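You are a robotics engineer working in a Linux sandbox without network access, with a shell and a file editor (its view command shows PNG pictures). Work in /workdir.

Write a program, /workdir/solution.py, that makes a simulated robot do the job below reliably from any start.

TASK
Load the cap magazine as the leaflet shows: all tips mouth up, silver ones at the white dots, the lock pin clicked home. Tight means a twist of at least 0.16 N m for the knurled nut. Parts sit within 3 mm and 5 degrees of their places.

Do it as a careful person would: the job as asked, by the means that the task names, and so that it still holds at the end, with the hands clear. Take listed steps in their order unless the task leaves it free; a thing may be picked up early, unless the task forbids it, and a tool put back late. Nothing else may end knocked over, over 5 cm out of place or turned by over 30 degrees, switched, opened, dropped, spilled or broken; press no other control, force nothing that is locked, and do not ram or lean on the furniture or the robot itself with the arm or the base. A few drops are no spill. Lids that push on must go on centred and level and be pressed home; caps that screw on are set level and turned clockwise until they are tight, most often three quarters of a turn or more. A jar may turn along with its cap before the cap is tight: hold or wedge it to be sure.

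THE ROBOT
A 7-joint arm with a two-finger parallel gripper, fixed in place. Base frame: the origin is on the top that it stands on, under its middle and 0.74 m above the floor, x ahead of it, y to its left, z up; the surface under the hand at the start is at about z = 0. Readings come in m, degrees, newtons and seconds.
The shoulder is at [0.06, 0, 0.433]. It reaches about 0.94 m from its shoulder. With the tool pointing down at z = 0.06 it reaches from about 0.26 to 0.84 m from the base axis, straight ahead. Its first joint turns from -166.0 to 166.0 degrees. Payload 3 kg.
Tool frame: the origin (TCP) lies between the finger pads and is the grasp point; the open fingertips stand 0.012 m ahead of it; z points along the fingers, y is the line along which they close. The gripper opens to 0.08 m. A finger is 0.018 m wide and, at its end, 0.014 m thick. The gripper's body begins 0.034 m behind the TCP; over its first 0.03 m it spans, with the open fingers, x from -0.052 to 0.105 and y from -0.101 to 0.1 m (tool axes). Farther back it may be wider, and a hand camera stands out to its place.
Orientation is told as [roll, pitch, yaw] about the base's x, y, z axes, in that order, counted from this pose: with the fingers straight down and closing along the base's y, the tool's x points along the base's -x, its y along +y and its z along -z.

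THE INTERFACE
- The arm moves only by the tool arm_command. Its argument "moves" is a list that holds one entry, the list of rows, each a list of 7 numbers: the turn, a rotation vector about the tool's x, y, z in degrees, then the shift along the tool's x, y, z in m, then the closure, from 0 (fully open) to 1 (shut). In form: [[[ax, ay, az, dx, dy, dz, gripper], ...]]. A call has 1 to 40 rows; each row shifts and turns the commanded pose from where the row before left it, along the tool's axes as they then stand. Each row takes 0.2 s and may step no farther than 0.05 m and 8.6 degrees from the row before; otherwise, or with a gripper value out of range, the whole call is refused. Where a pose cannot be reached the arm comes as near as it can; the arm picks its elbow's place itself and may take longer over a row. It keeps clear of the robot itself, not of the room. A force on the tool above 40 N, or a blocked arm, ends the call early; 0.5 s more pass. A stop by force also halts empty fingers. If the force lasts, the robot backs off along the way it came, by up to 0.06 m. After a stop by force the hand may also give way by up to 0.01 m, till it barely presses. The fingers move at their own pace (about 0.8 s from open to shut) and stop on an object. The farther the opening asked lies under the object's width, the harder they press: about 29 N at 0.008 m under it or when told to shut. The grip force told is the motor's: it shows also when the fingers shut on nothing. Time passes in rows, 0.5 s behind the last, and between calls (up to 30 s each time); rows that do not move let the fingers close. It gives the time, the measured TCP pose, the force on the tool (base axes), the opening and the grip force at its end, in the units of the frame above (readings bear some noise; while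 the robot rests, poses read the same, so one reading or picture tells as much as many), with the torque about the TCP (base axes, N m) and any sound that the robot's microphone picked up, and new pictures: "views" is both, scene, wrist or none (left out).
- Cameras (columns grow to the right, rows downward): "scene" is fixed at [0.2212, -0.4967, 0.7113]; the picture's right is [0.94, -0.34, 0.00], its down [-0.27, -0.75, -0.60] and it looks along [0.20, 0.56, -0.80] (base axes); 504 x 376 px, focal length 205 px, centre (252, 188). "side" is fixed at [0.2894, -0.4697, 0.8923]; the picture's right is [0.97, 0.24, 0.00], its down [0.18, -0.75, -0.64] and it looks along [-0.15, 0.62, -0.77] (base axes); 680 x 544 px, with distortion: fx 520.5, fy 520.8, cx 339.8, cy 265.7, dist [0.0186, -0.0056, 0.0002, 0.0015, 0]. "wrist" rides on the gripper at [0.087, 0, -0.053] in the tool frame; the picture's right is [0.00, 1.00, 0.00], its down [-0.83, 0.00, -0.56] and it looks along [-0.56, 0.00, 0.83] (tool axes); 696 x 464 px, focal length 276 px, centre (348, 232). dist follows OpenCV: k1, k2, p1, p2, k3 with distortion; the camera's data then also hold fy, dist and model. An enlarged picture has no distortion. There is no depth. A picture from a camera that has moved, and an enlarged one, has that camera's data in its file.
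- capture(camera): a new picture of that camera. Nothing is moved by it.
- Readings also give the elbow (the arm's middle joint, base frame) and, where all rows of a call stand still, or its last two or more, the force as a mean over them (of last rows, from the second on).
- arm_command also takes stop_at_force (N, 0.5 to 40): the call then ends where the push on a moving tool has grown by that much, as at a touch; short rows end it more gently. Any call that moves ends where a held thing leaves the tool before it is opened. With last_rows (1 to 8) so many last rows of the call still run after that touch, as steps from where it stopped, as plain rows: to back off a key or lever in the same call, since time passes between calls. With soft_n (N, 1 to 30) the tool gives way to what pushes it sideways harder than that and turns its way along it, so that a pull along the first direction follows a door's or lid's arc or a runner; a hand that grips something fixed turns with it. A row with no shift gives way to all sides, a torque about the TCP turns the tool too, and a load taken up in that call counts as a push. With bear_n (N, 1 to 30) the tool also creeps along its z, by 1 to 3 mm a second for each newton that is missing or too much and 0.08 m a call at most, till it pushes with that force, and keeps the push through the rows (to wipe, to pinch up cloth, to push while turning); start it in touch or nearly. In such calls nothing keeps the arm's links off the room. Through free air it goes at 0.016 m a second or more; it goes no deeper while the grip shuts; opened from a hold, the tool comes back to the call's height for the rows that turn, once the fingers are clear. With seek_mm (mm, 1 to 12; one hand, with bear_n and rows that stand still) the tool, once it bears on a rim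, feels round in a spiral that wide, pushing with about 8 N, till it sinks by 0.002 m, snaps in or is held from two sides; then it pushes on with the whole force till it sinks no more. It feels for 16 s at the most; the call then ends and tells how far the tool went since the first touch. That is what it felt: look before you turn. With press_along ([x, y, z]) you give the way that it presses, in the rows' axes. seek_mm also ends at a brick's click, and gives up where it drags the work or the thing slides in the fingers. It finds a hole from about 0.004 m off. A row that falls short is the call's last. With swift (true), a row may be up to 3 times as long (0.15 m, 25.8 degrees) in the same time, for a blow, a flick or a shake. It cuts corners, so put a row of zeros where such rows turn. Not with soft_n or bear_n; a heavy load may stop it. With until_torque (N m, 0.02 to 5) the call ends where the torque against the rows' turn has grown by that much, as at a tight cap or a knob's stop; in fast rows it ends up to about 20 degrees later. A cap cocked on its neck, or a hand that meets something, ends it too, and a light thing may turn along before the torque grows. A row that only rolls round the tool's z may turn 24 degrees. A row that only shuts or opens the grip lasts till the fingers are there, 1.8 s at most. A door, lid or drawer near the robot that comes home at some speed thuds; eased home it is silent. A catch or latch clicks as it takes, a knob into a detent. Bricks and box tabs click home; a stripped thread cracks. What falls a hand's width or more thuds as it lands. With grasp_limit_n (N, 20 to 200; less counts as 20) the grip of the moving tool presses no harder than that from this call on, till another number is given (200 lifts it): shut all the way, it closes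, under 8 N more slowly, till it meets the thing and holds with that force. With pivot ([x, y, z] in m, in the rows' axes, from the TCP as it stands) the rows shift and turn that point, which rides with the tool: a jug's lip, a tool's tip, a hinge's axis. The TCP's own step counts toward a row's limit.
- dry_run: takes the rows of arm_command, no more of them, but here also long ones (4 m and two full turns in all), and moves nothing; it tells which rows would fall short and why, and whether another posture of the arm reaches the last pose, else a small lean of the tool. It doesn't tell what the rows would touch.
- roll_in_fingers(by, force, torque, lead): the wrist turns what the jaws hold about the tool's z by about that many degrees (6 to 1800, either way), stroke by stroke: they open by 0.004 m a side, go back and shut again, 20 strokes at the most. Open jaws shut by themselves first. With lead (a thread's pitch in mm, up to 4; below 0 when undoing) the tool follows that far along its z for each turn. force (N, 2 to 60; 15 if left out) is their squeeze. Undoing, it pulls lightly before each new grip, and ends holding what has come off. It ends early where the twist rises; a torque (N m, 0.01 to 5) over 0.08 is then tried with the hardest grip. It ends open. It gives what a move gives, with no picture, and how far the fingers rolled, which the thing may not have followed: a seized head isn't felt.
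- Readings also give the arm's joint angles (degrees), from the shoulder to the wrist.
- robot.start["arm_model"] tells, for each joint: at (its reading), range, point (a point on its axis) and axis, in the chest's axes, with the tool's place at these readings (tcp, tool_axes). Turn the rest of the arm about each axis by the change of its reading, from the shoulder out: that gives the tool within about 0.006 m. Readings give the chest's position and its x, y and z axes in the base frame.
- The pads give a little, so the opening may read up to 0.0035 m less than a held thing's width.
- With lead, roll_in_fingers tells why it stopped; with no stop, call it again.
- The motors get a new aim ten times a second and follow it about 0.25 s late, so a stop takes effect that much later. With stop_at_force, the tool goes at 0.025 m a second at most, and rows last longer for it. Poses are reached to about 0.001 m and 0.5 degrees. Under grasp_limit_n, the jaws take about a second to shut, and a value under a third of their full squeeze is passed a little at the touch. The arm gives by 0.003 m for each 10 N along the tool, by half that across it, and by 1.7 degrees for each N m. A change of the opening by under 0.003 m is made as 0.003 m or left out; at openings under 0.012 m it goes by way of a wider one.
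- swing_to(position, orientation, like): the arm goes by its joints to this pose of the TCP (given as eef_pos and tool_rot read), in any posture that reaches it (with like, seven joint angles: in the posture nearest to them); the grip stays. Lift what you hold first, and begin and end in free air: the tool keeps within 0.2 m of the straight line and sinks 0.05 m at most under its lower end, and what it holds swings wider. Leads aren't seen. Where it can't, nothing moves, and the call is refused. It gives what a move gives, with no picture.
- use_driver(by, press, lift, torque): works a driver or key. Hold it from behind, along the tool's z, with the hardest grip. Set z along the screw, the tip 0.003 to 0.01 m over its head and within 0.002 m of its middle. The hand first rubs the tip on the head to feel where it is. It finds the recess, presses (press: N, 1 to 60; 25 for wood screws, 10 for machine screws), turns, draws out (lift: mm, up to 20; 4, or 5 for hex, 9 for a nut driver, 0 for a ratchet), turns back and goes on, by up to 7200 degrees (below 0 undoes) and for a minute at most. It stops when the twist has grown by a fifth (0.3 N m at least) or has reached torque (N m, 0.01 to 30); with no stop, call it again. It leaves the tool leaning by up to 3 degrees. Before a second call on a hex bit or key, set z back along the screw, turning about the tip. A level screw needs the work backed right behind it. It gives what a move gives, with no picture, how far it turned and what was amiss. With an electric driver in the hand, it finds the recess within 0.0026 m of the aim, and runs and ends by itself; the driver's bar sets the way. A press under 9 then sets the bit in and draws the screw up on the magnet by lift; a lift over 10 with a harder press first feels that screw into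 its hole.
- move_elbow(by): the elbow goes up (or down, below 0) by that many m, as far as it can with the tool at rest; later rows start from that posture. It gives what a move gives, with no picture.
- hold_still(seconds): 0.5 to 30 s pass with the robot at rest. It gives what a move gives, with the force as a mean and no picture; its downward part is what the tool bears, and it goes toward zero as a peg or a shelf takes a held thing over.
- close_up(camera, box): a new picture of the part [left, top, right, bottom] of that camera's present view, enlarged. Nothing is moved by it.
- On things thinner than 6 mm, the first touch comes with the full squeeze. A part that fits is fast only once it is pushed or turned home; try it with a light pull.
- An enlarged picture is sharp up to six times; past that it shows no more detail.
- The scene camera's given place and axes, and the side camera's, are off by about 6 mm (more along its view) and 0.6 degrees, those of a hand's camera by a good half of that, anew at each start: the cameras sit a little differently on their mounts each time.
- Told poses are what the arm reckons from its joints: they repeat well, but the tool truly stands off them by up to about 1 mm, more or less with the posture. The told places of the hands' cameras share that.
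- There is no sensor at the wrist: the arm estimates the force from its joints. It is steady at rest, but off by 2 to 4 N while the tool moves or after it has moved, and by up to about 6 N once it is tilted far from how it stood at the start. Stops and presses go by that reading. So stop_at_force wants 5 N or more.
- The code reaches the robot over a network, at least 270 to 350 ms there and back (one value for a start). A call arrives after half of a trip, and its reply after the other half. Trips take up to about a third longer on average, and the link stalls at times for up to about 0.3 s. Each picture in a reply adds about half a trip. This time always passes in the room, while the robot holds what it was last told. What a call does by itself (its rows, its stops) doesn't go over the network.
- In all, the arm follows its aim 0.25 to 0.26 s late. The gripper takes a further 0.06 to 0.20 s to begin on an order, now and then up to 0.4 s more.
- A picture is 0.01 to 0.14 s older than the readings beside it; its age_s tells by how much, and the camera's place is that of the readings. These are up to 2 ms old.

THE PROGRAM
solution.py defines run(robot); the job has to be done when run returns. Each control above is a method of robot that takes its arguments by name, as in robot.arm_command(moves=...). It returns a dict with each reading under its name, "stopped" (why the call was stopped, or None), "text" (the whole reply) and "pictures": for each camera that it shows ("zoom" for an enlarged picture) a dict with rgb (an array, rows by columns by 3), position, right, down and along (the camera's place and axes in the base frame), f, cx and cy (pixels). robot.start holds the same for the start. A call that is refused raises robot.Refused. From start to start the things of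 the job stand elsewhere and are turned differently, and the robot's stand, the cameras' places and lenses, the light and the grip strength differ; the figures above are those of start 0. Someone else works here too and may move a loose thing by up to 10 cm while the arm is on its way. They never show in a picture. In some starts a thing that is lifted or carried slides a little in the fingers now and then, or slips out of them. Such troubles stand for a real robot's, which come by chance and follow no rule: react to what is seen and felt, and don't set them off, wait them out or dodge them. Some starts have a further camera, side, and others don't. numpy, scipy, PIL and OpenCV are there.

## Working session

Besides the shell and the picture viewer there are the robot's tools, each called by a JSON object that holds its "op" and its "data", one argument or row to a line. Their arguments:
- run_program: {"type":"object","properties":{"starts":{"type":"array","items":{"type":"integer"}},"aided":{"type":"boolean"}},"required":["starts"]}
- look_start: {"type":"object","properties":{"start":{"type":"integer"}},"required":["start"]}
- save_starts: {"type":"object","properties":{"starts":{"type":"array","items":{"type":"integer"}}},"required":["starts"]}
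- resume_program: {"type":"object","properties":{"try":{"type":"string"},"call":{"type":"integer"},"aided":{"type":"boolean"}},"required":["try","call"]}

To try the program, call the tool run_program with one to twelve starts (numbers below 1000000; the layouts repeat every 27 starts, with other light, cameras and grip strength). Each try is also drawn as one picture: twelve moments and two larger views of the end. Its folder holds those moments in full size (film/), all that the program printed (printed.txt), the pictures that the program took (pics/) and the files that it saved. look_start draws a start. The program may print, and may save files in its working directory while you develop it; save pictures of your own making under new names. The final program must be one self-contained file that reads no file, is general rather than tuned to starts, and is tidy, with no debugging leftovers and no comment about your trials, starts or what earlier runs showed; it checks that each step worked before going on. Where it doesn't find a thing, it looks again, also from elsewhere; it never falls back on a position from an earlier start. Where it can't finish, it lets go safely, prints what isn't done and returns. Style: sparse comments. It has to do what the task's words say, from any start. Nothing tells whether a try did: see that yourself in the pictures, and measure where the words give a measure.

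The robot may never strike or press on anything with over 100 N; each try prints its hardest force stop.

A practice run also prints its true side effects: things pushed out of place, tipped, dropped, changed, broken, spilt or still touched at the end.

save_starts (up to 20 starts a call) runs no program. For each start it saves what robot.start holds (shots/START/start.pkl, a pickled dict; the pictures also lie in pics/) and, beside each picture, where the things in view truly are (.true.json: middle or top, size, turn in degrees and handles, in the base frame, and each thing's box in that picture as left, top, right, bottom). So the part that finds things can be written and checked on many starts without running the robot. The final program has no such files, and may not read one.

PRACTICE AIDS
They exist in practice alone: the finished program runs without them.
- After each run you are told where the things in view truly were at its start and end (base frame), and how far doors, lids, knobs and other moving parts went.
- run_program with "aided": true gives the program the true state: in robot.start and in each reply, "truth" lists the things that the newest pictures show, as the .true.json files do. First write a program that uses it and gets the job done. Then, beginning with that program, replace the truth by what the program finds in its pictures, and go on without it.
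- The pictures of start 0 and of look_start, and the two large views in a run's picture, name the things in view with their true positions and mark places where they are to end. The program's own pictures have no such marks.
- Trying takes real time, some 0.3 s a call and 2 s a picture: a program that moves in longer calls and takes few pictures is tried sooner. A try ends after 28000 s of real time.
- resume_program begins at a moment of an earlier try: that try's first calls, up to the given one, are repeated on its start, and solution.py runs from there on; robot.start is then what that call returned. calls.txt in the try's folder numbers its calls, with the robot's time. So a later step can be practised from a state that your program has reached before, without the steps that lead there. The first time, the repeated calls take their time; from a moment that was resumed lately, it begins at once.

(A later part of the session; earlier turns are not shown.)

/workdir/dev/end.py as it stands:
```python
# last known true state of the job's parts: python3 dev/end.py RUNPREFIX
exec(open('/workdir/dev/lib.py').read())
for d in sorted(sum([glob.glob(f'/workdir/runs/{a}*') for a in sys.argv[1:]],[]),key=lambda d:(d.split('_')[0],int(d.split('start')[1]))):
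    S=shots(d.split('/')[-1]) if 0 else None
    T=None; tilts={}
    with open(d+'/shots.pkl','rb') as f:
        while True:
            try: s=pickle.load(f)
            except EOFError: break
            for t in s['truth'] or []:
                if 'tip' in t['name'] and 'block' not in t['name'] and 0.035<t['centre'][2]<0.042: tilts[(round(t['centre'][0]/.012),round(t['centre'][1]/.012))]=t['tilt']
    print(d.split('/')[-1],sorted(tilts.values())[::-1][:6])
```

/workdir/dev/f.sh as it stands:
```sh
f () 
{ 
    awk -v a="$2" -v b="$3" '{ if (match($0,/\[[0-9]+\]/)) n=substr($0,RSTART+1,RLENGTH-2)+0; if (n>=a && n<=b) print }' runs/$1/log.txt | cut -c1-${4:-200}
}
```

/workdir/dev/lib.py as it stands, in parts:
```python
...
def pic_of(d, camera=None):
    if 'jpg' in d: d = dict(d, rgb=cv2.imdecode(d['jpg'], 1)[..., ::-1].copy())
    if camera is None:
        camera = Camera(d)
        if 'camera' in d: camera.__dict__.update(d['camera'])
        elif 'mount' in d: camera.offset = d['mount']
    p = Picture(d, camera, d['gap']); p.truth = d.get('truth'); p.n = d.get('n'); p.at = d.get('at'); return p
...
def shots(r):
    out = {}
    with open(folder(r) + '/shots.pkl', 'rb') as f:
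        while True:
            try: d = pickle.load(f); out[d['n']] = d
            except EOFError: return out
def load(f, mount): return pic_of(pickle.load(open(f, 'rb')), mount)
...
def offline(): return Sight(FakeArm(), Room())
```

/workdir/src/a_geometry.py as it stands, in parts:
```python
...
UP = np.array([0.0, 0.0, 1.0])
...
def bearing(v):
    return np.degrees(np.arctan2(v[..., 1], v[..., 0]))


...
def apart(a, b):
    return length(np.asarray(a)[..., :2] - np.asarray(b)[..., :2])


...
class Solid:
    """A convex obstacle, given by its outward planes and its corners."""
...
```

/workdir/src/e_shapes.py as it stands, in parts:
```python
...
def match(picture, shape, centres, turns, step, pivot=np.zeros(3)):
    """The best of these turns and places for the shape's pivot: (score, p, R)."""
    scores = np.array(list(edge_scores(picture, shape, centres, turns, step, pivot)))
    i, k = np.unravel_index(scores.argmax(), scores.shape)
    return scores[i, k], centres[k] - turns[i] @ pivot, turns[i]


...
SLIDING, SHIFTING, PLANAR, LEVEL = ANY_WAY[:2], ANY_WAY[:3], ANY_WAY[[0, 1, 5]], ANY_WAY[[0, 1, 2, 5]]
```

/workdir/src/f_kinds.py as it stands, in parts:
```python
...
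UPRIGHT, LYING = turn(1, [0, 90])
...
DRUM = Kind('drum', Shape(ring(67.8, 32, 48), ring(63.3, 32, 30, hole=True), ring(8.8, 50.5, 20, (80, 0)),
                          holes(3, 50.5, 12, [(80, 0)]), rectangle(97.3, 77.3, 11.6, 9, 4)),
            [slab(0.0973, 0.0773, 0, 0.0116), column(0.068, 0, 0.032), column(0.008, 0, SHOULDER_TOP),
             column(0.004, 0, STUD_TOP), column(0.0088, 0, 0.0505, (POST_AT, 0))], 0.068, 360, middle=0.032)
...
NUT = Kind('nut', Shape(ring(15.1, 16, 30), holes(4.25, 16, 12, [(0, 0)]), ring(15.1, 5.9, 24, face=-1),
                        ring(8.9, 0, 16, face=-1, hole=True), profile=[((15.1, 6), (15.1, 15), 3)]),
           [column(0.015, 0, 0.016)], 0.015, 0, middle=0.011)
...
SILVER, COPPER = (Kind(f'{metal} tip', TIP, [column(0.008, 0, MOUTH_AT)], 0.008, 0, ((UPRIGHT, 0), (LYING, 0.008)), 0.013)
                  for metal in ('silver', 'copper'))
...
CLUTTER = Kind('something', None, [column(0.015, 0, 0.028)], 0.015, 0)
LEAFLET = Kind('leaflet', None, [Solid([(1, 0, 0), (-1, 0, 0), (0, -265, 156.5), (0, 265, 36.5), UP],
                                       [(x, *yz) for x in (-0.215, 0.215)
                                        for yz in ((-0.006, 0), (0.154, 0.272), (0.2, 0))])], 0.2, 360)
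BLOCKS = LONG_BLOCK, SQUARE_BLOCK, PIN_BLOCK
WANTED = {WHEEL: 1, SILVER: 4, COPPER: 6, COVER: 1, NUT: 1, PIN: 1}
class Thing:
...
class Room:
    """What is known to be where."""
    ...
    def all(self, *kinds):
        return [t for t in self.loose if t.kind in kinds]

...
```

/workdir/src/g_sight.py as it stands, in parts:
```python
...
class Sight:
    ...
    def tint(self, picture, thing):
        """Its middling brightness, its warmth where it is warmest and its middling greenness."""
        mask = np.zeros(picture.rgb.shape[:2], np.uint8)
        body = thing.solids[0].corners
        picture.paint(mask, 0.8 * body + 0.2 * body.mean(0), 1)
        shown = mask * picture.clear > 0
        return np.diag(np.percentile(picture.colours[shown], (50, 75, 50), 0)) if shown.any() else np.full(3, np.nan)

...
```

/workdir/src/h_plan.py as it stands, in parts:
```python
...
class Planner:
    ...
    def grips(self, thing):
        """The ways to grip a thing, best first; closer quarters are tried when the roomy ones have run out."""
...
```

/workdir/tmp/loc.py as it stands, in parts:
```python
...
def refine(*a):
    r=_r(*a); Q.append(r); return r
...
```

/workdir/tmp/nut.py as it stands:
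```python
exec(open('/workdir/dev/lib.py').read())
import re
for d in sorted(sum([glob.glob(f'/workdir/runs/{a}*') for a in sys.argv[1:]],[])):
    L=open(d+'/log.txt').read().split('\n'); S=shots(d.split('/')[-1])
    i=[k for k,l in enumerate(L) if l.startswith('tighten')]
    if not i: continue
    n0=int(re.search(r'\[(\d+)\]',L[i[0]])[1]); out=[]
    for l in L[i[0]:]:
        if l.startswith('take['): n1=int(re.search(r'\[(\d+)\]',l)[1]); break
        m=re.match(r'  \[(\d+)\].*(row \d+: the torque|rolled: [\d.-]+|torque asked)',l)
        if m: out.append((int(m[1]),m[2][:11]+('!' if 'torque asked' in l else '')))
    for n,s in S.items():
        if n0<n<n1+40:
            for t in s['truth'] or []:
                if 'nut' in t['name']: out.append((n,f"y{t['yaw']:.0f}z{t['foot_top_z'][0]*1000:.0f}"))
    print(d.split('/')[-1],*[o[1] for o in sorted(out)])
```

{"op": "run_program", "data": {
  "starts": [16,17,18,19,20,21,22,25,26],
  "aided": true
}}

```text
start 16: the program ran to its end; ended at 1272 s after 1148 calls; force stops 0; side effects: none; picture: runs/044_start16/film.png
truly, at the start (base frame, m): pocket wheel middle [0.164, 0.525, 0.013], turned 55.0 degrees; copper tip middle [0.319, 0.507, 0.016], turned -104.0 degrees; copper tip middle [0.14, 0.699, 0.012], turned -146.0 degrees; copper tip middle [0.358, 0.497, 0.016], turned -104.0 degrees; copper tip middle [0.368, 0.536, 0.016], turned -104.0 degrees; copper tip middle [0.408, 0.598, 0.012], turned -125.0 degrees; copper tip middle [0.293, 0.671, 0.012], turned -55.0 degrees; silver tip middle [0.183, -0.085, 0.012], turned -118.0 degrees; silver tip middle [0.381, -0.071, 0.012], turned 147.0 degrees; silver tip middle [0.28, 0.0, 0.016], turned -90.0 degrees; drum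 cover middle [0.237, 0.105, 0.009], turned -160.0 degrees; knurled nut middle [0.439, 0.084, 0.008], turned 150.0 degrees; lock pin middle [0.417, 0.281, 0.008], turned 160.0 degrees; pin block middle [0.36, 0.13, 0.011], turned -90.0 degrees; leaflet middle [0.598, 0.382, 0.133], turned -85.0 degrees; coated tip block middle [0.26, -0.02, 0.008], turned -90.0 degrees
truly, at the end (base frame, m): pocket wheel middle [0.275, 0.3, 0.039], turned -90.0 degrees; copper tip middle [0.319, 0.507, 0.016], turned -104.0 degrees; copper tip middle [0.14, 0.699, 0.012], turned -146.0 degrees; copper tip middle [0.358, 0.497, 0.016], turned -104.0 degrees; copper tip middle [0.368, 0.536, 0.016], turned -104.0 degrees; copper tip middle [0.408, 0.598, 0.012], turned -125.0 degrees; copper tip middle [0.293, 0.671, 0.012], turned -55.0 degrees; silver tip middle [0.313, 0.327, 0.038], turned -57.0 degrees; silver tip middle [0.167, -0.011, 0.012], turned 89.0 degrees; silver tip middle [0.29, 0.345, 0.038], turned 106.0 degrees; silver tip middle [0.29, 0.255, 0.038], turned -50.0 degrees; drum cover middle [0.237, 0.105, 0.009], turned -160.0 degrees; knurled nut middle [0.44, 0.074, 0.008], turned 150.0 degrees; lock pin middle [0.417, 0.281, 0.008], turned 160.0 degrees
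Stopped: no silver tip can be taken. Still to be fitted: silver tip, copper tip, copper tip, copper tip, copper tip, copper tip, copper tip, cover, nut, pin. The nut is not tightened.

start 17: the program ran to its end; ended at 1289 s after 793 calls; force stops 0; side effects: none; picture: runs/044_start17/film.png
truly, at the start (base frame, m): pocket wheel middle [0.391, 0.286, 0.013], turned 140.0 degrees; copper tip middle [0.557, 0.417, 0.012], turned 51.0 degrees; copper tip middle [0.767, 0.4, 0.012], turned 129.0 degrees; copper tip middle [0.679, 0.311, 0.016], turned -135.0 degrees; copper tip middle [0.561, 0.366, 0.012], turned 126.0 degrees; copper tip middle [0.713, 0.142, 0.012], turned -178.0 degrees; copper tip middle [0.759, 0.324, 0.012], turned 70.0 degrees; silver tip middle [0.22, -0.245, 0.012], turned -28.0 degrees; silver tip middle [0.194, -0.059, 0.016], turned -139.0 degrees; silver tip middle [0.307, -0.18, 0.012], turned -46.0 degrees; silver tip middle [0.22, -0.089, 0.016], turned -139.0 degrees; drum cover middle [0.317, -0.02, 0.009], turned 152.0 degrees; knurled nut middle [0.598, 0.288, 0.008], turned 43.0 degrees; lock pin middle [0.481, -0.044, 0.008], turned -89.0 degrees
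truly, at the end (base frame, m): pocket wheel middle [0.477, 0.089, 0.039], turned -135.0 degrees; copper tip middle [0.498, 0.13, 0.038], turned 90.0 degrees; copper tip middle [0.435, 0.067, 0.038], turned -169.0 degrees; copper tip middle [0.47, 0.135, 0.038], turned -69.0 degrees; copper tip middle [0.51, 0.055, 0.038], turned 17.0 degrees; copper tip middle [0.484, 0.042, 0.038], turned -38.0 degrees; copper tip middle [0.43, 0.096, 0.038], turned -105.0 degrees; silver tip middle [0.456, 0.046, 0.038], turned 112.0 degrees; silver tip middle [0.519, 0.11, 0.038], turned -69.0 degrees; silver tip middle [0.444, 0.121, 0.038], turned 115.0 degrees; silver tip middle [0.523, 0.081, 0.038], turned 21.0 degrees; drum cover middle [0.467, 0.079, 0.06], turned -135.0 degrees; knurled nut middle [0.477, 0.089, 0.077], turned 28.0 degrees; lock pin middle [0.421, 0.032, 0.054], turned -69.0 degrees; pin block middle [0.417, -0.092, 0.011], turned -135.0 degrees; leaflet middle [0.616, -0.188, 0.133], turned -144.0 degrees

start 18: the program ran to its end; ended at 1339 s after 748 calls; force stops 0; side effects: none; picture: runs/044_start18/film.png
truly, at the start (base frame, m): pocket wheel middle [0.083, 0.373, 0.013], turned -10.0 degrees; copper tip middle [0.219, 0.478, 0.012], turned -52.0 degrees; copper tip middle [0.101, 0.487, 0.012], turned -26.0 degrees; copper tip middle [0.246, 0.525, 0.012], turned 49.0 degrees; copper tip middle [0.132, 0.641, 0.012], turned 7.0 degrees; copper tip middle [0.391, 0.539, 0.016], turned -86.0 degrees; copper tip middle [0.387, 0.655, 0.012], turned 133.0 degrees; silver tip middle [0.258, -0.173, 0.012], turned 129.0 degrees; silver tip middle [0.19, -0.075, 0.016], turned -91.0 degrees; silver tip middle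 [0.399, -0.121, 0.012], turned -155.0 degrees; silver tip middle [0.23, -0.076, 0.016], turned -91.0 degrees; drum cover middle [0.226, 0.066, 0.009], turned -168.0 degrees; knurled nut middle [0.399, 0.398, 0.008], turned -85.0 degrees; lock pin middle [0.412, 0.168, 0.008], turned -130.0 degrees
truly, at the end (base frame, m): pocket wheel middle [0.275, 0.25, 0.039], turned -91.0 degrees; copper tip middle [0.313, 0.222, 0.038], turned -102.0 degrees; copper tip middle [0.323, 0.249, 0.038], turned 4.0 degrees; copper tip middle [0.262, 0.295, 0.038], turned 69.0 degrees; copper tip middle [0.237, 0.223, 0.038], turned -154.0 degrees; copper tip middle [0.238, 0.278, 0.038], turned 23.0 degrees; copper tip middle [0.26, 0.205, 0.038], turned -101.0 degrees; silver tip middle [0.314, 0.277, 0.038], turned -10.0 degrees; silver tip middle [0.229, 0.25, 0.038], turned 79.0 degrees; silver tip middle [0.29, 0.205, 0.038], turned -175.0 degrees; silver tip middle [0.29, 0.295, 0.038], turned -171.0 degrees; drum cover middle [0.275, 0.236, 0.06], turned -90.0 degrees; knurled nut middle [0.275, 0.25, 0.077], turned -142.0 degrees; lock pin middle [0.275, 0.17, 0.054], turned -24.0 degrees; pin block middle [0.36, 0.08, 0.011], turned -90.0 degrees; leaflet middle [0.585, 0.291, 0.133], turned -84.0 degrees

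start 19: the program ran to its end; ended at 1719 s after 1128 calls; force stops 0; side effects: none; picture: runs/044_start19/film.png
truly, at the start (base frame, m): pocket wheel middle [0.452, 0.28, 0.013], turned 12.0 degrees; copper tip middle [0.579, 0.417, 0.012], turned 117.0 degrees; copper tip middle [0.654, 0.477, 0.012], turned -26.0 degrees; copper tip middle [0.69, 0.293, 0.016], turned -133.0 degrees; copper tip middle [0.73, 0.391, 0.012], turned 57.0 degrees; copper tip middle [0.72, 0.266, 0.016], turned -133.0 degrees; copper tip middle [0.758, 0.427, 0.012], turned 95.0 degrees; silver tip middle [0.218, -0.045, 0.012], turned -165.0 degrees; silver tip middle [0.24, -0.099, 0.016], turned -135.0 degrees; silver tip middle [0.318, -0.246, 0.012], turned 139.0 degrees; silver tip middle [0.269, -0.127, 0.016], turned -135.0 degrees; drum cover middle [0.264, 0.056, 0.009], turned 131.0 degrees; knurled nut middle [0.827, 0.333, 0.008], turned 149.0 degrees; lock pin middle [0.499, -0.04, 0.008], turned -111.0 degrees
truly, at the end (base frame, m): pocket wheel middle [0.477, 0.089, 0.039], turned -135.0 degrees; copper tip middle [0.484, 0.042, 0.038], turned -119.0 degrees; copper tip middle [0.47, 0.135, 0.038], turned 44.0 degrees; copper tip middle [0.51, 0.055, 0.038], turned -63.0 degrees; copper tip middle [0.431, 0.096, 0.038], turned -112.0 degrees; copper tip middle [0.498, 0.13, 0.038], turned 117.0 degrees; copper tip middle [0.435, 0.068, 0.038], turned 17.0 degrees; silver tip middle [0.519, 0.11, 0.038], turned 86.0 degrees; silver tip middle [0.523, 0.081, 0.038], turned 45.0 degrees; silver tip middle [0.444, 0.122, 0.038], turned -88.0 degrees; silver tip middle [0.455, 0.047, 0.038], turned -60.0 degrees; drum cover middle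 [0.467, 0.079, 0.06], turned -136.0 degrees; knurled nut middle [0.477, 0.089, 0.077], turned 128.0 degrees; lock pin middle [0.421, 0.032, 0.054], turned 50.0 degrees; pin block middle [0.417, -0.092, 0.011], turned -135.0 degrees; leaflet middle [0.61, -0.181, 0.133], turned -142.0 degrees

start 20: the program ran to its end; ended at 1216 s after 705 calls; force stops 0; side effects: none; picture: runs/044_start20/film.png
truly, at the start (base frame, m): pocket wheel middle [0.08, 0.356, 0.013], turned -27.0 degrees; copper tip middle [0.253, 0.41, 0.012], turned 98.0 degrees; copper tip middle [0.055, 0.481, 0.012], turned 40.0 degrees; copper tip middle [0.26, 0.55, 0.016], turned -90.0 degrees; copper tip middle [0.26, 0.59, 0.016], turned -90.0 degrees; copper tip middle [0.349, 0.417, 0.012], turned 36.0 degrees; copper tip middle [0.303, 0.633, 0.012], turned 127.0 degrees; silver tip middle [0.235, -0.188, 0.012], turned 28.0 degrees; silver tip middle [0.389, -0.143, 0.012], turned 29.0 degrees; silver tip middle [0.372, -0.043, 0.012], turned 11.0 degrees; drum cover middle [0.217, 0.067, 0.009], turned -164.0 degrees; knurled nut middle [0.245, 0.468, 0.008], turned -107.0 degrees; lock pin middle [0.487, 0.021, 0.008], turned -63.0 degrees; leaflet middle [0.544, 0.304, 0.133], turned -81.0 degrees; copper tip block middle [0.26, 0.57, 0.008], turned -90.0 degrees; pin block middle [0.36, 0.08, 0.011], turned -90.0 degrees
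truly, at the end (base frame, m): pocket wheel middle [0.275, 0.25, 0.039], turned -89.0 degrees; copper tip middle [0.322, 0.251, 0.038], turned 17.0 degrees; copper tip middle [0.26, 0.295, 0.038], turned 49.0 degrees; copper tip middle [0.237, 0.277, 0.038], turned 1.0 degrees; copper tip middle [0.238, 0.222, 0.038], turned -60.0 degrees; copper tip middle [0.314, 0.223, 0.038], turned -176.0 degrees; copper tip middle [0.261, 0.206, 0.038], turned 177.0 degrees; silver tip middle [0.289, 0.295, 0.038], turned 128.0 degrees; silver tip middle [0.228, 0.25, 0.038], turned 4.0 degrees; silver tip middle [0.29, 0.206, 0.038], turned 120.0 degrees; silver tip middle [0.313, 0.279, 0.038], turned 42.0 degrees; drum cover middle [0.275, 0.236, 0.06], turned -90.0 degrees; knurled nut middle [0.275, 0.25, 0.077], turned -177.0 degrees; lock pin middle [0.275, 0.17, 0.054], turned -91.0 degrees; pin block middle [0.36, 0.08, 0.011], turned -90.0 degrees; leaflet middle [0.544, 0.304, 0.133], turned -81.0 degrees

start 21: the program ran to its end; ended at 1087 s after 647 calls; force stops 0; side effects: none; picture: runs/044_start21/film.png
truly, at the start (base frame, m): pocket wheel middle [0.461, 0.302, 0.013], turned 130.0 degrees; copper tip middle [0.557, 0.437, 0.016], turned -146.0 degrees; copper tip middle [0.591, 0.459, 0.016], turned -146.0 degrees; copper tip middle [0.674, 0.117, 0.012], turned 92.0 degrees; copper tip middle [0.704, 0.31, 0.012], turned 106.0 degrees; copper tip middle [0.766, 0.243, 0.012], turned -30.0 degrees; copper tip middle [0.643, 0.234, 0.012], turned -38.0 degrees; silver tip middle [0.206, 0.077, 0.012], turned 127.0 degrees; silver tip middle [0.234, -0.123, 0.016], turned -117.0 degrees; silver tip middle [0.286,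 -0.248, 0.012], turned 71.0 degrees; silver tip middle [0.405, -0.211, 0.012], turned -119.0 degrees; drum cover middle [0.313, -0.022, 0.009], turned 155.0 degrees; knurled nut middle [0.669, 0.477, 0.008], turned 149.0 degrees; lock pin middle [0.348, -0.176, 0.008], turned 165.0 degrees; pin block middle [0.417, -0.092, 0.011], turned -135.0 degrees; leaflet middle [0.673, -0.124, 0.133], turned -126.0 degrees
truly, at the end (base frame, m): pocket wheel middle [0.477, 0.088, 0.039], turned -137.0 degrees; copper tip middle [0.5, 0.129, 0.038], turned -126.0 degrees; copper tip middle [0.472, 0.135, 0.038], turned 93.0 degrees; copper tip middle [0.482, 0.042, 0.038], turned 71.0 degrees; copper tip middle [0.431, 0.098, 0.038], turned 126.0 degrees; copper tip middle [0.434, 0.068, 0.038], turned 50.0 degrees; copper tip middle [0.509, 0.054, 0.038], turned 41.0 degrees; silver tip middle [0.445, 0.123, 0.038], turned -83.0 degrees; silver tip middle [0.519, 0.108, 0.038], turned 120.0 degrees; silver tip middle [0.523, 0.079, 0.038], turned -160.0 degrees; silver tip middle [0.454, 0.047, 0.038], turned -157.0 degrees; drum cover middle [0.467, 0.079, 0.06], turned -135.0 degrees; knurled nut middle [0.477, 0.089, 0.077], turned 125.0 degrees; lock pin middle [0.421, 0.032, 0.054], turned -55.0 degrees; pin block middle [0.417, -0.092, 0.011], turned -135.0 degrees; leaflet middle [0.673, -0.124, 0.133], turned -126.0 degrees

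start 22: the program ran to its end; ended at 1168 s after 685 calls; force stops 0; side effects: none; picture: runs/044_start22/film.png
truly, at the start (base frame, m): pocket wheel middle [0.704, 0.183, 0.013], turned -139.0 degrees; copper tip middle [0.528, 0.398, 0.012], turned -135.0 degrees; copper tip middle [0.665, 0.272, 0.012], turned -114.0 degrees; copper tip middle [0.625, 0.284, 0.012], turned -63.0 degrees; copper tip middle [0.734, 0.354, 0.016], turned -142.0 degrees; copper tip middle [0.727, 0.297, 0.016], turned -142.0 degrees; copper tip middle [0.759, 0.322, 0.016], turned -142.0 degrees; silver tip middle [0.269, -0.216, 0.012], turned -73.0 degrees; silver tip middle [0.21, -0.084, 0.016], turned -127.0 degrees; silver tip middle [0.292, -0.268, 0.012], turned -106.0 degrees; silver tip middle [0.316, -0.195, 0.012], turned -58.0 degrees; drum cover middle [0.277, 0.009, 0.009], turned 148.0 degrees; knurled nut middle [0.786, 0.418, 0.008], turned 49.0 degrees; lock pin middle [0.515, -0.2, 0.008], turned -180.0 degrees
truly, at the end (base frame, m): pocket wheel middle [0.477, 0.089, 0.039], turned -134.0 degrees; copper tip middle [0.51, 0.056, 0.038], turned -85.0 degrees; copper tip middle [0.498, 0.131, 0.038], turned -54.0 degrees; copper tip middle [0.485, 0.042, 0.038], turned -92.0 degrees; copper tip middle [0.43, 0.095, 0.038], turned -110.0 degrees; copper tip middle [0.469, 0.135, 0.038], turned 139.0 degrees; copper tip middle [0.435, 0.067, 0.038], turned -59.0 degrees; silver tip middle [0.519, 0.111, 0.038], turned 47.0 degrees; silver tip middle [0.443, 0.122, 0.038], turned -157.0 degrees; silver tip middle [0.456, 0.047, 0.038], turned -15.0 degrees; silver tip middle [0.523, 0.082, 0.038], turned -49.0 degrees; drum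 cover middle [0.467, 0.079, 0.06], turned -135.0 degrees; knurled nut middle [0.477, 0.088, 0.077], turned -4.0 degrees; lock pin middle [0.421, 0.032, 0.054], turned -53.0 degrees; pin block middle [0.417, -0.092, 0.011], turned -135.0 degrees; coated tip block middle [0.215, -0.112, 0.008], turned -127.0 degrees

start 25: the program ran to its end; ended at 1182 s after 718 calls; force stops 0; side effects: none; picture: runs/044_start25/film.png
truly, at the start (base frame, m): pocket wheel middle [0.551, -0.003, 0.013], turned -133.0 degrees; copper tip middle [0.505, 0.18, 0.016], turned -132.0 degrees; copper tip middle [0.351, 0.273, 0.012], turned -119.0 degrees; copper tip middle [0.535, 0.153, 0.016], turned -132.0 degrees; copper tip middle [0.561, 0.183, 0.016], turned -132.0 degrees; copper tip middle [0.565, 0.127, 0.016], turned -132.0 degrees; copper tip middle [0.69, 0.188, 0.012], turned 136.0 degrees; silver tip middle [0.033, -0.352, 0.012], turned -138.0 degrees; silver tip middle [0.006, -0.207, 0.016], turned -118.0 degrees; silver tip middle [0.084, -0.316, 0.012], turned 167.0 degrees; silver tip middle [0.096, -0.26, 0.012], turned 113.0 degrees; drum cover middle [0.171, -0.164, 0.009], turned 155.0 degrees; knurled nut middle [0.466, 0.094, 0.008], turned -78.0 degrees; lock pin middle [0.401, -0.247, 0.008], turned -97.0 degrees; leaflet middle [0.55, -0.3, 0.133], turned -133.0 degrees; pin block middle [0.276, -0.233, 0.011], turned -135.0 degrees
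truly, at the end (base frame, m): pocket wheel middle [0.336, -0.053, 0.039], turned -133.0 degrees; copper tip middle [0.37, -0.085, 0.038], turned 116.0 degrees; copper tip middle [0.29, -0.047, 0.038], turned -59.0 degrees; copper tip middle [0.356, -0.01, 0.038], turned 54.0 degrees; copper tip middle [0.327, -0.007, 0.038], turned 178.0 degrees; copper tip middle [0.345, -0.099, 0.038], turned 1.0 degrees; copper tip middle [0.294, -0.075, 0.038], turned -33.0 degrees; silver tip middle [0.316, -0.095, 0.038], turned 34.0 degrees; silver tip middle [0.301, -0.021, 0.038], turned -48.0 degrees; silver tip middle [0.382, -0.058, 0.038], turned -101.0 degrees; silver tip middle [0.377, -0.03, 0.038], turned -123.0 degrees; drum cover middle [0.326, -0.063, 0.06], turned -135.0 degrees; knurled nut middle [0.336, -0.053, 0.077], turned 168.0 degrees; lock pin middle [0.279, -0.11, 0.054], turned -11.0 degrees; pin block middle [0.276, -0.233, 0.011], turned -135.0 degrees; leaflet middle [0.55, -0.3, 0.133], turned -133.0 degrees

start 26: the program ran to its end; ended at 1118 s after 689 calls; force stops 0; side effects: none; picture: runs/044_start26/film.png
truly, at the start (base frame, m): pocket wheel middle [0.096, 0.481, 0.013], turned -34.0 degrees; copper tip middle [0.248, 0.521, 0.012], turned -109.0 degrees; copper tip middle [0.059, 0.597, 0.012], turned -141.0 degrees; copper tip middle [0.273, 0.605, 0.016], turned -94.0 degrees; copper tip middle [0.255, 0.692, 0.012], turned 42.0 degrees; copper tip middle [0.286, 0.485, 0.012], turned -65.0 degrees; copper tip middle [0.309, 0.691, 0.012], turned -115.0 degrees; silver tip middle [0.177, -0.105, 0.012], turned 163.0 degrees; silver tip middle [0.24, 0.0, 0.016], turned -90.0 degrees; silver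 tip middle [0.279, -0.065, 0.012], turned -44.0 degrees; silver tip middle [0.28, 0.0, 0.016], turned -90.0 degrees; drum cover middle [0.237, 0.105, 0.009], turned -160.0 degrees; knurled nut middle [0.506, 0.511, 0.008], turned 120.0 degrees; lock pin middle [0.39, 0.343, 0.008], turned -108.0 degrees; copper tip block middle [0.275, 0.625, 0.008], turned -94.0 degrees; pin block middle [0.36, 0.13, 0.011], turned -90.0 degrees
truly, at the end (base frame, m): pocket wheel middle [0.275, 0.3, 0.039], turned -92.0 degrees; copper tip middle [0.323, 0.299, 0.038], turned 151.0 degrees; copper tip middle [0.262, 0.345, 0.038], turned -131.0 degrees; copper tip middle [0.238, 0.329, 0.038], turned -24.0 degrees; copper tip middle [0.236, 0.273, 0.038], turned -137.0 degrees; copper tip middle [0.312, 0.271, 0.038], turned 75.0 degrees; copper tip middle [0.259, 0.256, 0.038], turned 165.0 degrees; silver tip middle [0.228, 0.301, 0.038], turned -66.0 degrees; silver tip middle [0.314, 0.326, 0.038], turned 111.0 degrees; silver tip middle [0.291, 0.344, 0.038], turned 155.0 degrees; silver tip middle [0.289, 0.255, 0.038], turned -29.0 degrees; drum cover middle [0.275, 0.286, 0.06], turned -90.0 degrees; knurled nut middle [0.275, 0.3, 0.077], turned 123.0 degrees; lock pin middle [0.275, 0.22, 0.054], turned 28.0 degrees; pin block middle [0.36, 0.13, 0.011], turned -90.0 degrees; coated tip block middle [0.26, -0.02, 0.008], turned -90.0 degrees
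```

```bash
cd /workdir; python3 dev/sum.py 044 | grep -v "posture is" | cut -c1-150 | awk '!(/no silver tip can/ && c++>1)' | awk '!(/missing/ && d++>5)';  python3 dev/end.py 044; python3 tmp/nut.py 044_start2 | cut -c1-200
```

```text
== 044_start16 layout 16 END real 862
   90 silver tip | [109] t157.2 [381.2, 99.0, 107.5] F [-0.4, 1.0, -1.1] gap 0.0 stopped: the held thing left the tool; the commanded pose is now the 
   90 silver tip | TROUBLE in install[109]: the arm was stopped on its way
   269 silver tip | TROUBLE in install[269]: no silver tip can be taken
   316 silver tip | TROUBLE in install[316]: no silver tip can be taken
== 044_start17 layout 17 END real 680
   90 silver tip | TROUBLE in take[96]: the silver tip is no longer where it was
   186 silver tip | hold[213] silver tip moved [-0.8, -0.1, 1.3] turned [ 0.   3.3 -0. ] now [-0.0, -0.0, 15.4] q0.88/0.77 gap 14.4
   262 silver tip | hold[282] silver tip moved [0.5, -0.1, 0.8] turned [ 0.   4.1 -0. ] now [1.8, -0.1, 11.9] q0.66/0.77 gap 14.4
   304 copper tip | hold[346] copper tip moved [-0.9, -0.1, 0.5] turned [ 0.  -3.3  0. ] now [-1.8, -0.0, 15.0] q0.70/0.75 gap 14.4
   508 copper tip | hold[526] copper tip moved [-0.8, -0.0, 0.2] turned [ 0.   3.8 -0. ] now [4.7, -0.0, 13.7] q0.88/0.89 gap 14.4
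   630 pin | set_down[730] t1192.6 real630 pin[420.3, 32.4, 55.0]
   630 pin | TROUBLE in install[750]: the pin needs another grip
== 044_start18 layout 18 END real 682
   525 pin | TROUBLE in tighten[533]: the nut is not on the stud
   554 pin | hold[683] pin moved [-0.4, -0.3, 0.4] turned [-0.  -5.5  0. ] now [3.3, -0.3, 6.8] q0.41/0.58 gap 14.7
   554 pin | set_down[683] t1239.7 real631 pin[276.0, 169.7, 55.0]
   554 pin | TROUBLE in install[702]: the pin needs another grip
   702 pin | [735] t1321.3 [282.7, 168.6, 76.1] seek  [0.0005, -0.0002, -0.0079] | st
== 044_start19 layout 19 END real 915
   91 silver tip | TROUBLE in take[97]: the silver tip is no longer where it was
   253 silver tip | [271] t369.0 [338.8, -163.2, 79.6] F [-0.6, -1.1, -1.3] gap 0.0 stopped in row 6: the held thing left the tool; the commanded pose
   253 silver tip | TROUBLE in take[272]: the silver tip slipped out of the fingers
   322 silver tip | hold[342] silver tip moved [-0.1, -0.1, -1.7] turned [-0.  -0.4 -0. ] now [4.4, -0.1, 10.1] q0.65/0.65 gap 14.5
   322 silver tip | set_down[342] t455.6 real284 silver tip[444.5, 121.8, 26.0]
   322 silver tip | TROUBLE in set_down[356]: the silver tip has to be found again
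   637 copper tip | hold[655] copper tip moved [-0.7, -0.1, 0.6] turned [-0.   3.5  0. ] now [3.8, -0.1, 13.4] q0.87/0.87 gap 14.5
   671 cover | [715] t966.2 [273.0, 43.8, 83.4] F [0.7, 0.6, -0.7] gap 0.0 stopped in row 6: the held thing left the tool; the commanded pose is now t
   671 cover | TROUBLE in take[716]: the cover slipped out of the fingers
   817 nut | hold[838] nut moved [-0.7, -0.1, 1.0] turned [-0.  4. -0.] now [-3.1, -0.1, 7.5] q0.81/0.81 gap 29.7
   817 nut | set_down[838] t1120.5 real643 nut[477.5, 88.4, 69.0]
   817 nut | TROUBLE in install[853]: the nut needs another grip
   887 pin | hold[979] pin moved [0.0, -0.3, 1.7] turned [-0. -0.  0.] now [-1.3, 9.2, 9.2] q0.54/0.53 gap 38.1
   887 pin | set_down[979] t1491.8 real802 pin[421.1, 31.7, 55.0]
   887 pin | TROUBLE in install[999]: the pin needs another grip
   999 pin | [1021] t1560.0 [601.7, -119.2, 336.6] F [3.0, 8.6, -2.3] gap 0.0 heard: thud | stopped: the held thing left the tool; the commanded pose 
   999 pin | TROUBLE in install[1021]: the arm was stopped on its way
   1053 pin | hold[1073] pin moved [0.1, -0.0, 2.1] turned [-0.  -0.6 -0. ] now [-0.2, -0.0, 11.8] q0.77/0.77 gap 14.3
   1053 pin | set_down[1073] t1634.3 real876 pin[421.1, 31.7, 55.0]
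   1053 pin | TROUBLE in install[1089]: the pin needs another grip
== 044_start20 layout 20 END real 627
   535 pin | set_down[638] t1118.0 real578 pin[275.4, 170.7, 55.0]
   535 pin | TROUBLE in install[656]: the pin needs another grip
== 044_start21 layout 21 END real 568
   85 silver tip | hold[105] silver tip moved [-0.8, 0.2, 0.0] turned [-0.  -3.8  0. ] now [-0.8, -0.0, 14.8] q0.77/0.81 gap 14.8
   151 silver tip | hold[178] silver tip moved [-0.8, -0.3, 2.1] turned [-0.   3.8  0. ] now [-1.6, -0.2, 17.5] q0.64/0.67 gap 14.8
   264 copper tip | hold[289] copper tip moved [-1.0, -0.0, 0.5] turned [ 0.  -3.2 -0. ] now [-1.1, -0.2, 16.1] q0.72/0.79 gap 14.6
   475 nut | TROUBLE in install[513]: the nut is not seen in its place
== 044_start22 layout 22 END real 595
   475 nut | set_down[491] t688.8 real378 nut[477.3, 88.0, 69.0]
   475 nut | TROUBLE in install[507]: the nut needs another grip
   537 pin | set_down[635] t1087.0 real552 pin[420.5, 31.6, 55.0]
   537 pin | TROUBLE in install[649]: the pin needs another grip
== 044_start25 layout 25 END real 601
   511 nut | hold[532] nut moved [-0.1, -0.0, 2.6] turned [0.  0.3 0. ] now [-0.3, -0.0, 9.4] q0.96/0.96 gap 28.5
   546 pin | hold[650] pin moved [0.3, -0.8, 2.6] turned [ 0.  -2.4 -0. ] now [-1.1, -0.8, 12.1] q0.85/0.86 gap 14.7
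   546 pin | set_down[650] t1081.0 real547 pin[279.2, -109.4, 55.0]
   546 pin | TROUBLE in install[670]: the pin needs another grip
== 044_start26 layout 26 END real 576
   121 silver tip | hold[147] silver tip moved [-0.7, -0.1, 1.1] turned [-0.   3.2  0. ] now [-0.9, 0.3, 14.5] q0.82/0.82 gap 14.6
   531 pin | hold[632] pin moved [-0.3, 0.1, 3.0] turned [ 0.  -4.7 -0. ] now [-0.6, 0.1, 12.3] q0.36/0.71 gap 14.8
   531 pin | set_down[632] t1037.5 real539 pin[275.0, 219.9, 55.0]
   531 pin | TROUBLE in install[650]: the pin needs another grip
044_start16 [0, 0, 0]
044_start17 [0, 0, 0, 0, 0, 0]
044_start18 [0, 0, 0, 0, 0, 0]
044_start19 [0, 0, 0, 0, 0, 0]
044_start20 [0, 0, 0, 0, 0, 0]
044_start21 [0, 0, 0, 0, 0, 0]
044_start22 [0, 0, 0, 0, 0, 0]
044_start25 [0, 0, 0, 0, 0, 0]
044_start26 [0, 0, 0, 0, 0, 0]
044_start20 y-177z77 y-177z77 rolled: 600 y-58z75 rolled: 600 y57z73 rolled: 600 y171z71 torque aske! y-177z69 rolled: 600 y-177z69 y-177z69 y-177z69 y-177z69 y-177z69
044_start21 y127z77 y127z77 rolled: 600 y-107z75 rolled: 600 y13z73 rolled: 600 y133z71 torque aske! y125z69 torque aske! y125z69 y125z69 y125z69 y125z69 y125z69 y125z69
044_start22 y-1z77 y-1z77 rolled: 600 y117z75 rolled: 600 y-124z73 rolled: 600 y-5z71 rolled: 600 y-4z69 rolled: 600 y-4z69 y-4z69 y-4z69 y-4z69 y-4z69 y-4z69
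044_start25 y168z77 y168z77 rolled: 600 y-72z75 rolled: 600 y47z73 rolled: 600 y167z71 torque aske! y168z69 torque aske! y168z69 y168z69 y168z69 y168z69 y168z69
044_start26 y123z77 y123z77 rolled: 600 y-117z75 rolled: 600 y3z73 rolled: 600 y122z71 torque aske! y123z69 torque aske! y123z69 y123z69 y123z69 y123z69 y123z69
```

View /workdir/runs/044_start16/film.png

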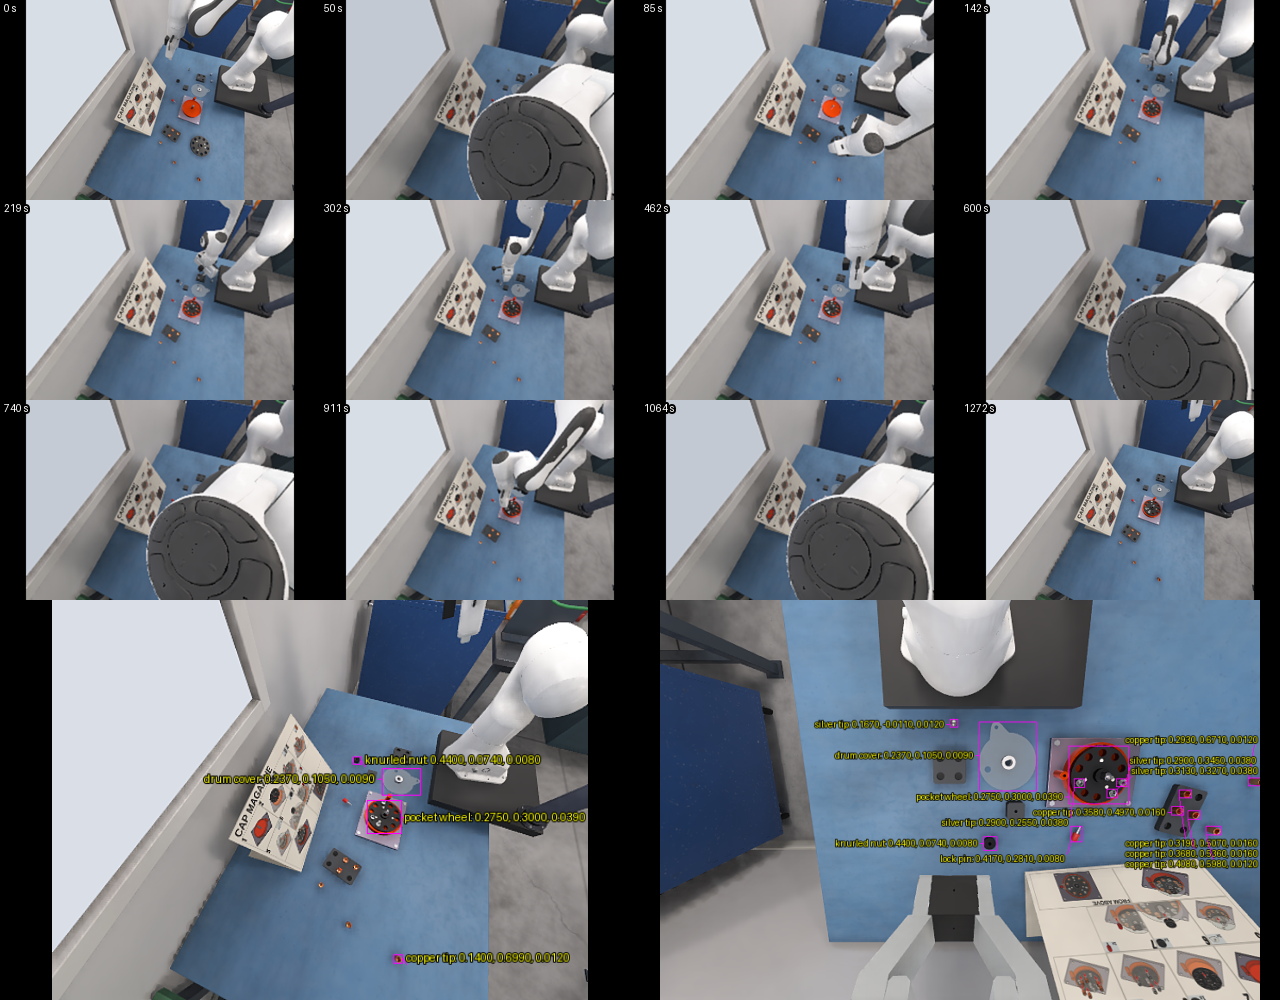

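```bash
cd /workdir; cat dev/plan.py | head -40; cat > tmp/g16.py <<'E'
exec(open('/workdir/dev/lib.py').read())
D=pickle.load(open('/workdir/runs/044_start16/room.pkl','rb'))
K = {k.name: k for k in (DRUM, LEAFLET, CLUTTER, *BLOCKS, *WANTED)}
things=[Thing(K[n],p,R) for n,p,R in D['things']]
room=Room(); room.drum=things[0]; room.fixed=things[:2]; room.loose=things[2:]
wall = Solid.__new__(Solid); wall.__dict__.update(D['wall']); room.furniture.append(wall); room.table = D['table']
class A: q=np.array([0,0,0,150,0,30,0.]); p=np.array([.4,0,.2])
pl=Planner(A,room)
tip=min(room.all(SILVER),key=lambda t:t.p[0]); print(tip.p)
room.loose=[t for t in room.loose if t.kind is not SILVER or t is tip]
print([(t.kind.name,t.p) for t in room.loose if apart(t.p,tip.p)<0.25])
def show(tag):
    t=time.time(); g=list(itertools.islice(pl.grips(tip),4))
    print(tag,round(time.time()-t,1),[(round(bearing(a.R[:,1])-90),round(np.degrees(np.arcsin(a.R[2,0]))),round(a.cost),(a.p*1000).round(1),a.posture.round()) for a in g])
if __name__=='__main__':
  show('as is')
  for t in list(room.loose):
    if t is not tip and apart(t.p,tip.p)<0.16:
        room.loose.remove(t); show('without '+t.kind.name); room.loose.append(t)
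E
python3 tmp/g16.py
```

```text
# offline planning check on surveyed rooms: python3 dev/plan.py RUNPREFIX...
import sys; args=sys.argv[1:]; sys.argv=sys.argv[:1]
exec(open('/workdir/dev/chk.py').read())
def job_of(d):
    room,r=room_of(d); room.table=r['table']; job=Job.__new__(Job); job.room=room
    class A: q=np.array([20,10,0,130,0,40,0.]); p=room.drum.p+0.15*UP
    job.arm=A; job.planner=Planner(A,room); return job
def desc(a): return f'yaw{bearing(a.R[:, 1]) - 90:.0f} tilt{np.degrees(np.arcsin(a.R[2, 0])):.0f} c{a.cost:.0f}' if a else None
if __name__=='__main__':
  for d in sorted(sum([glob.glob(f'/workdir/runs/{a}*') for a in args],[])):
    job=job_of(d); room=job.room; pl=job.planner; out=[]
    for g in job.goals():
        t0=time.time()
        gs=sorted([x for x in [(next(pl.grips(t),None),t) for t in room.all(g.kind)] if x[0]],key=lambda x:x[0].cost+100*(x[1].R[2,2]<.5))
        if not gs: out.append(f'NO GRIP {g.kind.name}'); continue
        c,grip=pl.transfer(gs[0][1],g); t=gs[0][1]
        put=next(pl.puts(gripped(t,grip.p,grip.R),g,grip.posture),None) if grip else None
        if c>70 or g.kind is PIN: out.append(f'{g.kind.name}{t.p[:2].round(2).tolist()} {c:.0f} {desc(grip or gs[0][0])} -> {desc(put)} {time.time()-t0:.0f}s')
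        room.loose.remove(t); room.fixed.append(g)
    print(d.split('/')[-1],*out,sep='\n   ')
[ 0.1672 -0.0101  0.    ]
[('cover', array([0.2501, 0.1106, 0.    ])), ('square block', array([ 0.26  , -0.0192,  0.    ])), ('pin block', array([0.3601, 0.1306, 0.    ])), ('silver tip', array([ 0.1672, -0.0101,  0.    ]))]
as is 1.1 []
without cover 0.9 []
without square block 0.3 [(0, 55, 119, array([170.2, -10.1,  25.6]), array([ -4.,  29.,   1., 154.,  -3.,  52.,   1.])), (-10, 55, 120, array([170.1, -10.6,  25.6]), array([ -9.,  29.,   2., 154.,   2.,  52.,   1.])), (0, 58, 125, array([170.3, -10.1,  25.4]), array([ -4.,  31.,   1., 152.,  -3.,  56.,   1.])), (-10, 58, 125, array([170.2, -10.6,  25.4]), array([ -9.,  31.,   2., 152.,   2.,  55.,   1.]))]
```

```bash
cd /workdir; . dev/f.sh; f 044_start18 520 575 160 | grep -A1 "^nut_height"; f 044_start21 505 545 160 | grep -A1 "^nut_height"; grep -h -A1 "^nut_height" runs/044*/log.txt | grep -o "q[0-9.]*$" | sort | uniq -c | head -8; python3 - <<'E'
exec(open('/workdir/dev/lib.py').read())
ims=[]
for r,n in (('044_start18',530),('044_start21',512)):
    S=shots(r); n=min([k for k in S if abs(k-n)<4 and abs(S[k]['radius']-0.04)<1e-6],key=lambda k:abs(k-n)); p=pic_of(S[n]); seat=p.at-0.014*UP; s=offline()
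    _, pp, R = match(p, NUT.shape, seat + np.outer(np.arange(-0.003, 0.014, 0.0005), UP), [UPRIGHT], 0.001)
    q, pp, R = refine([p], NUT.shape, pp, R, SHIFTING * [0.1, 0.1, 1, 0, 0, 0], (0.0015, 0.001, 0.0007))
    print(n,q,pp-seat,s.tint(p,Thing(NUT,pp,R)),[ (t['centre'],t['tilt']) for t in p.truth if 'nut' in t['name']]); ims.append(show(p,NUT.shape,pp,R))
cv2.imwrite('/workdir/tmp/o.png',np.hstack(ims))
import json
for t in json.load(open('/workdir/shots/26/pics/000_scene.true.json')) if 0 else []: pass
for r in ('044_start16','044_start18'):
  print({t['name']:(t.get('size')) for s in shots(r).values() for t in s['truth'] or [] if 'block' in t['name']})
E
```

```text
nut_height[523] t776.6 real433 [275.7, 249.7, 69.1]
  -> 0.00829633604718201 q0.66
--
nut_height[531] t786.4 real437 [275.5, 254.9, 69.4]
  -> None q0.21
--
nut_height[537] t795.9 real441 [275.9, 249.7, 69.0]
  -> 0.0032663053857752006 q0.85
--
nut_height[560] t824.4 real457 [275.1, 250.0, 68.8]
  -> 0.007109449336572413 q0.83
--
nut_height[568] t877.1 real480 [275.1, 250.0, 68.8]
  -> 0.005886161250999264 q0.80
nut_height[511] t732.1 real412 [475.5, 88.4, 69.3]
  -> None q0.69
--
nut_height[517] t740.5 real415 [476.1, 88.3, 69.0]
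  -> 0.0034515859968085177 q0.80
--
nut_height[540] t769.0 real430 [475.3, 88.4, 69.1]
  -> 0.008609804235204618 q0.60
      1 q0.21
      1 q0.58
      2 q0.60
      1 q0.62
      1 q0.63
      2 q0.64
      1 q0.65
      2 q0.66
532 0.2115959217673793 [ 0.0002 -0.0001  0.0112] [-1.3095  0.4717 -0.058 ] [([0.275, 0.25, 0.085], 0)]
512 0.6608682547194609 [ 0.0007 -0.0001  0.0075] [ 0.0294  0.5549 -0.0181] [([0.477, 0.089, 0.085], 0)]
{'pin block': [0.04, 0.04, 0.021], 'copper tip block': [0.072, 0.114, 0.015], 'coated tip block': [0.072, 0.074, 0.015]}
{'pin block': [0.04, 0.04, 0.021], 'copper tip block': [0.072, 0.114, 0.015], 'coated tip block': [0.072, 0.074, 0.015]}
```

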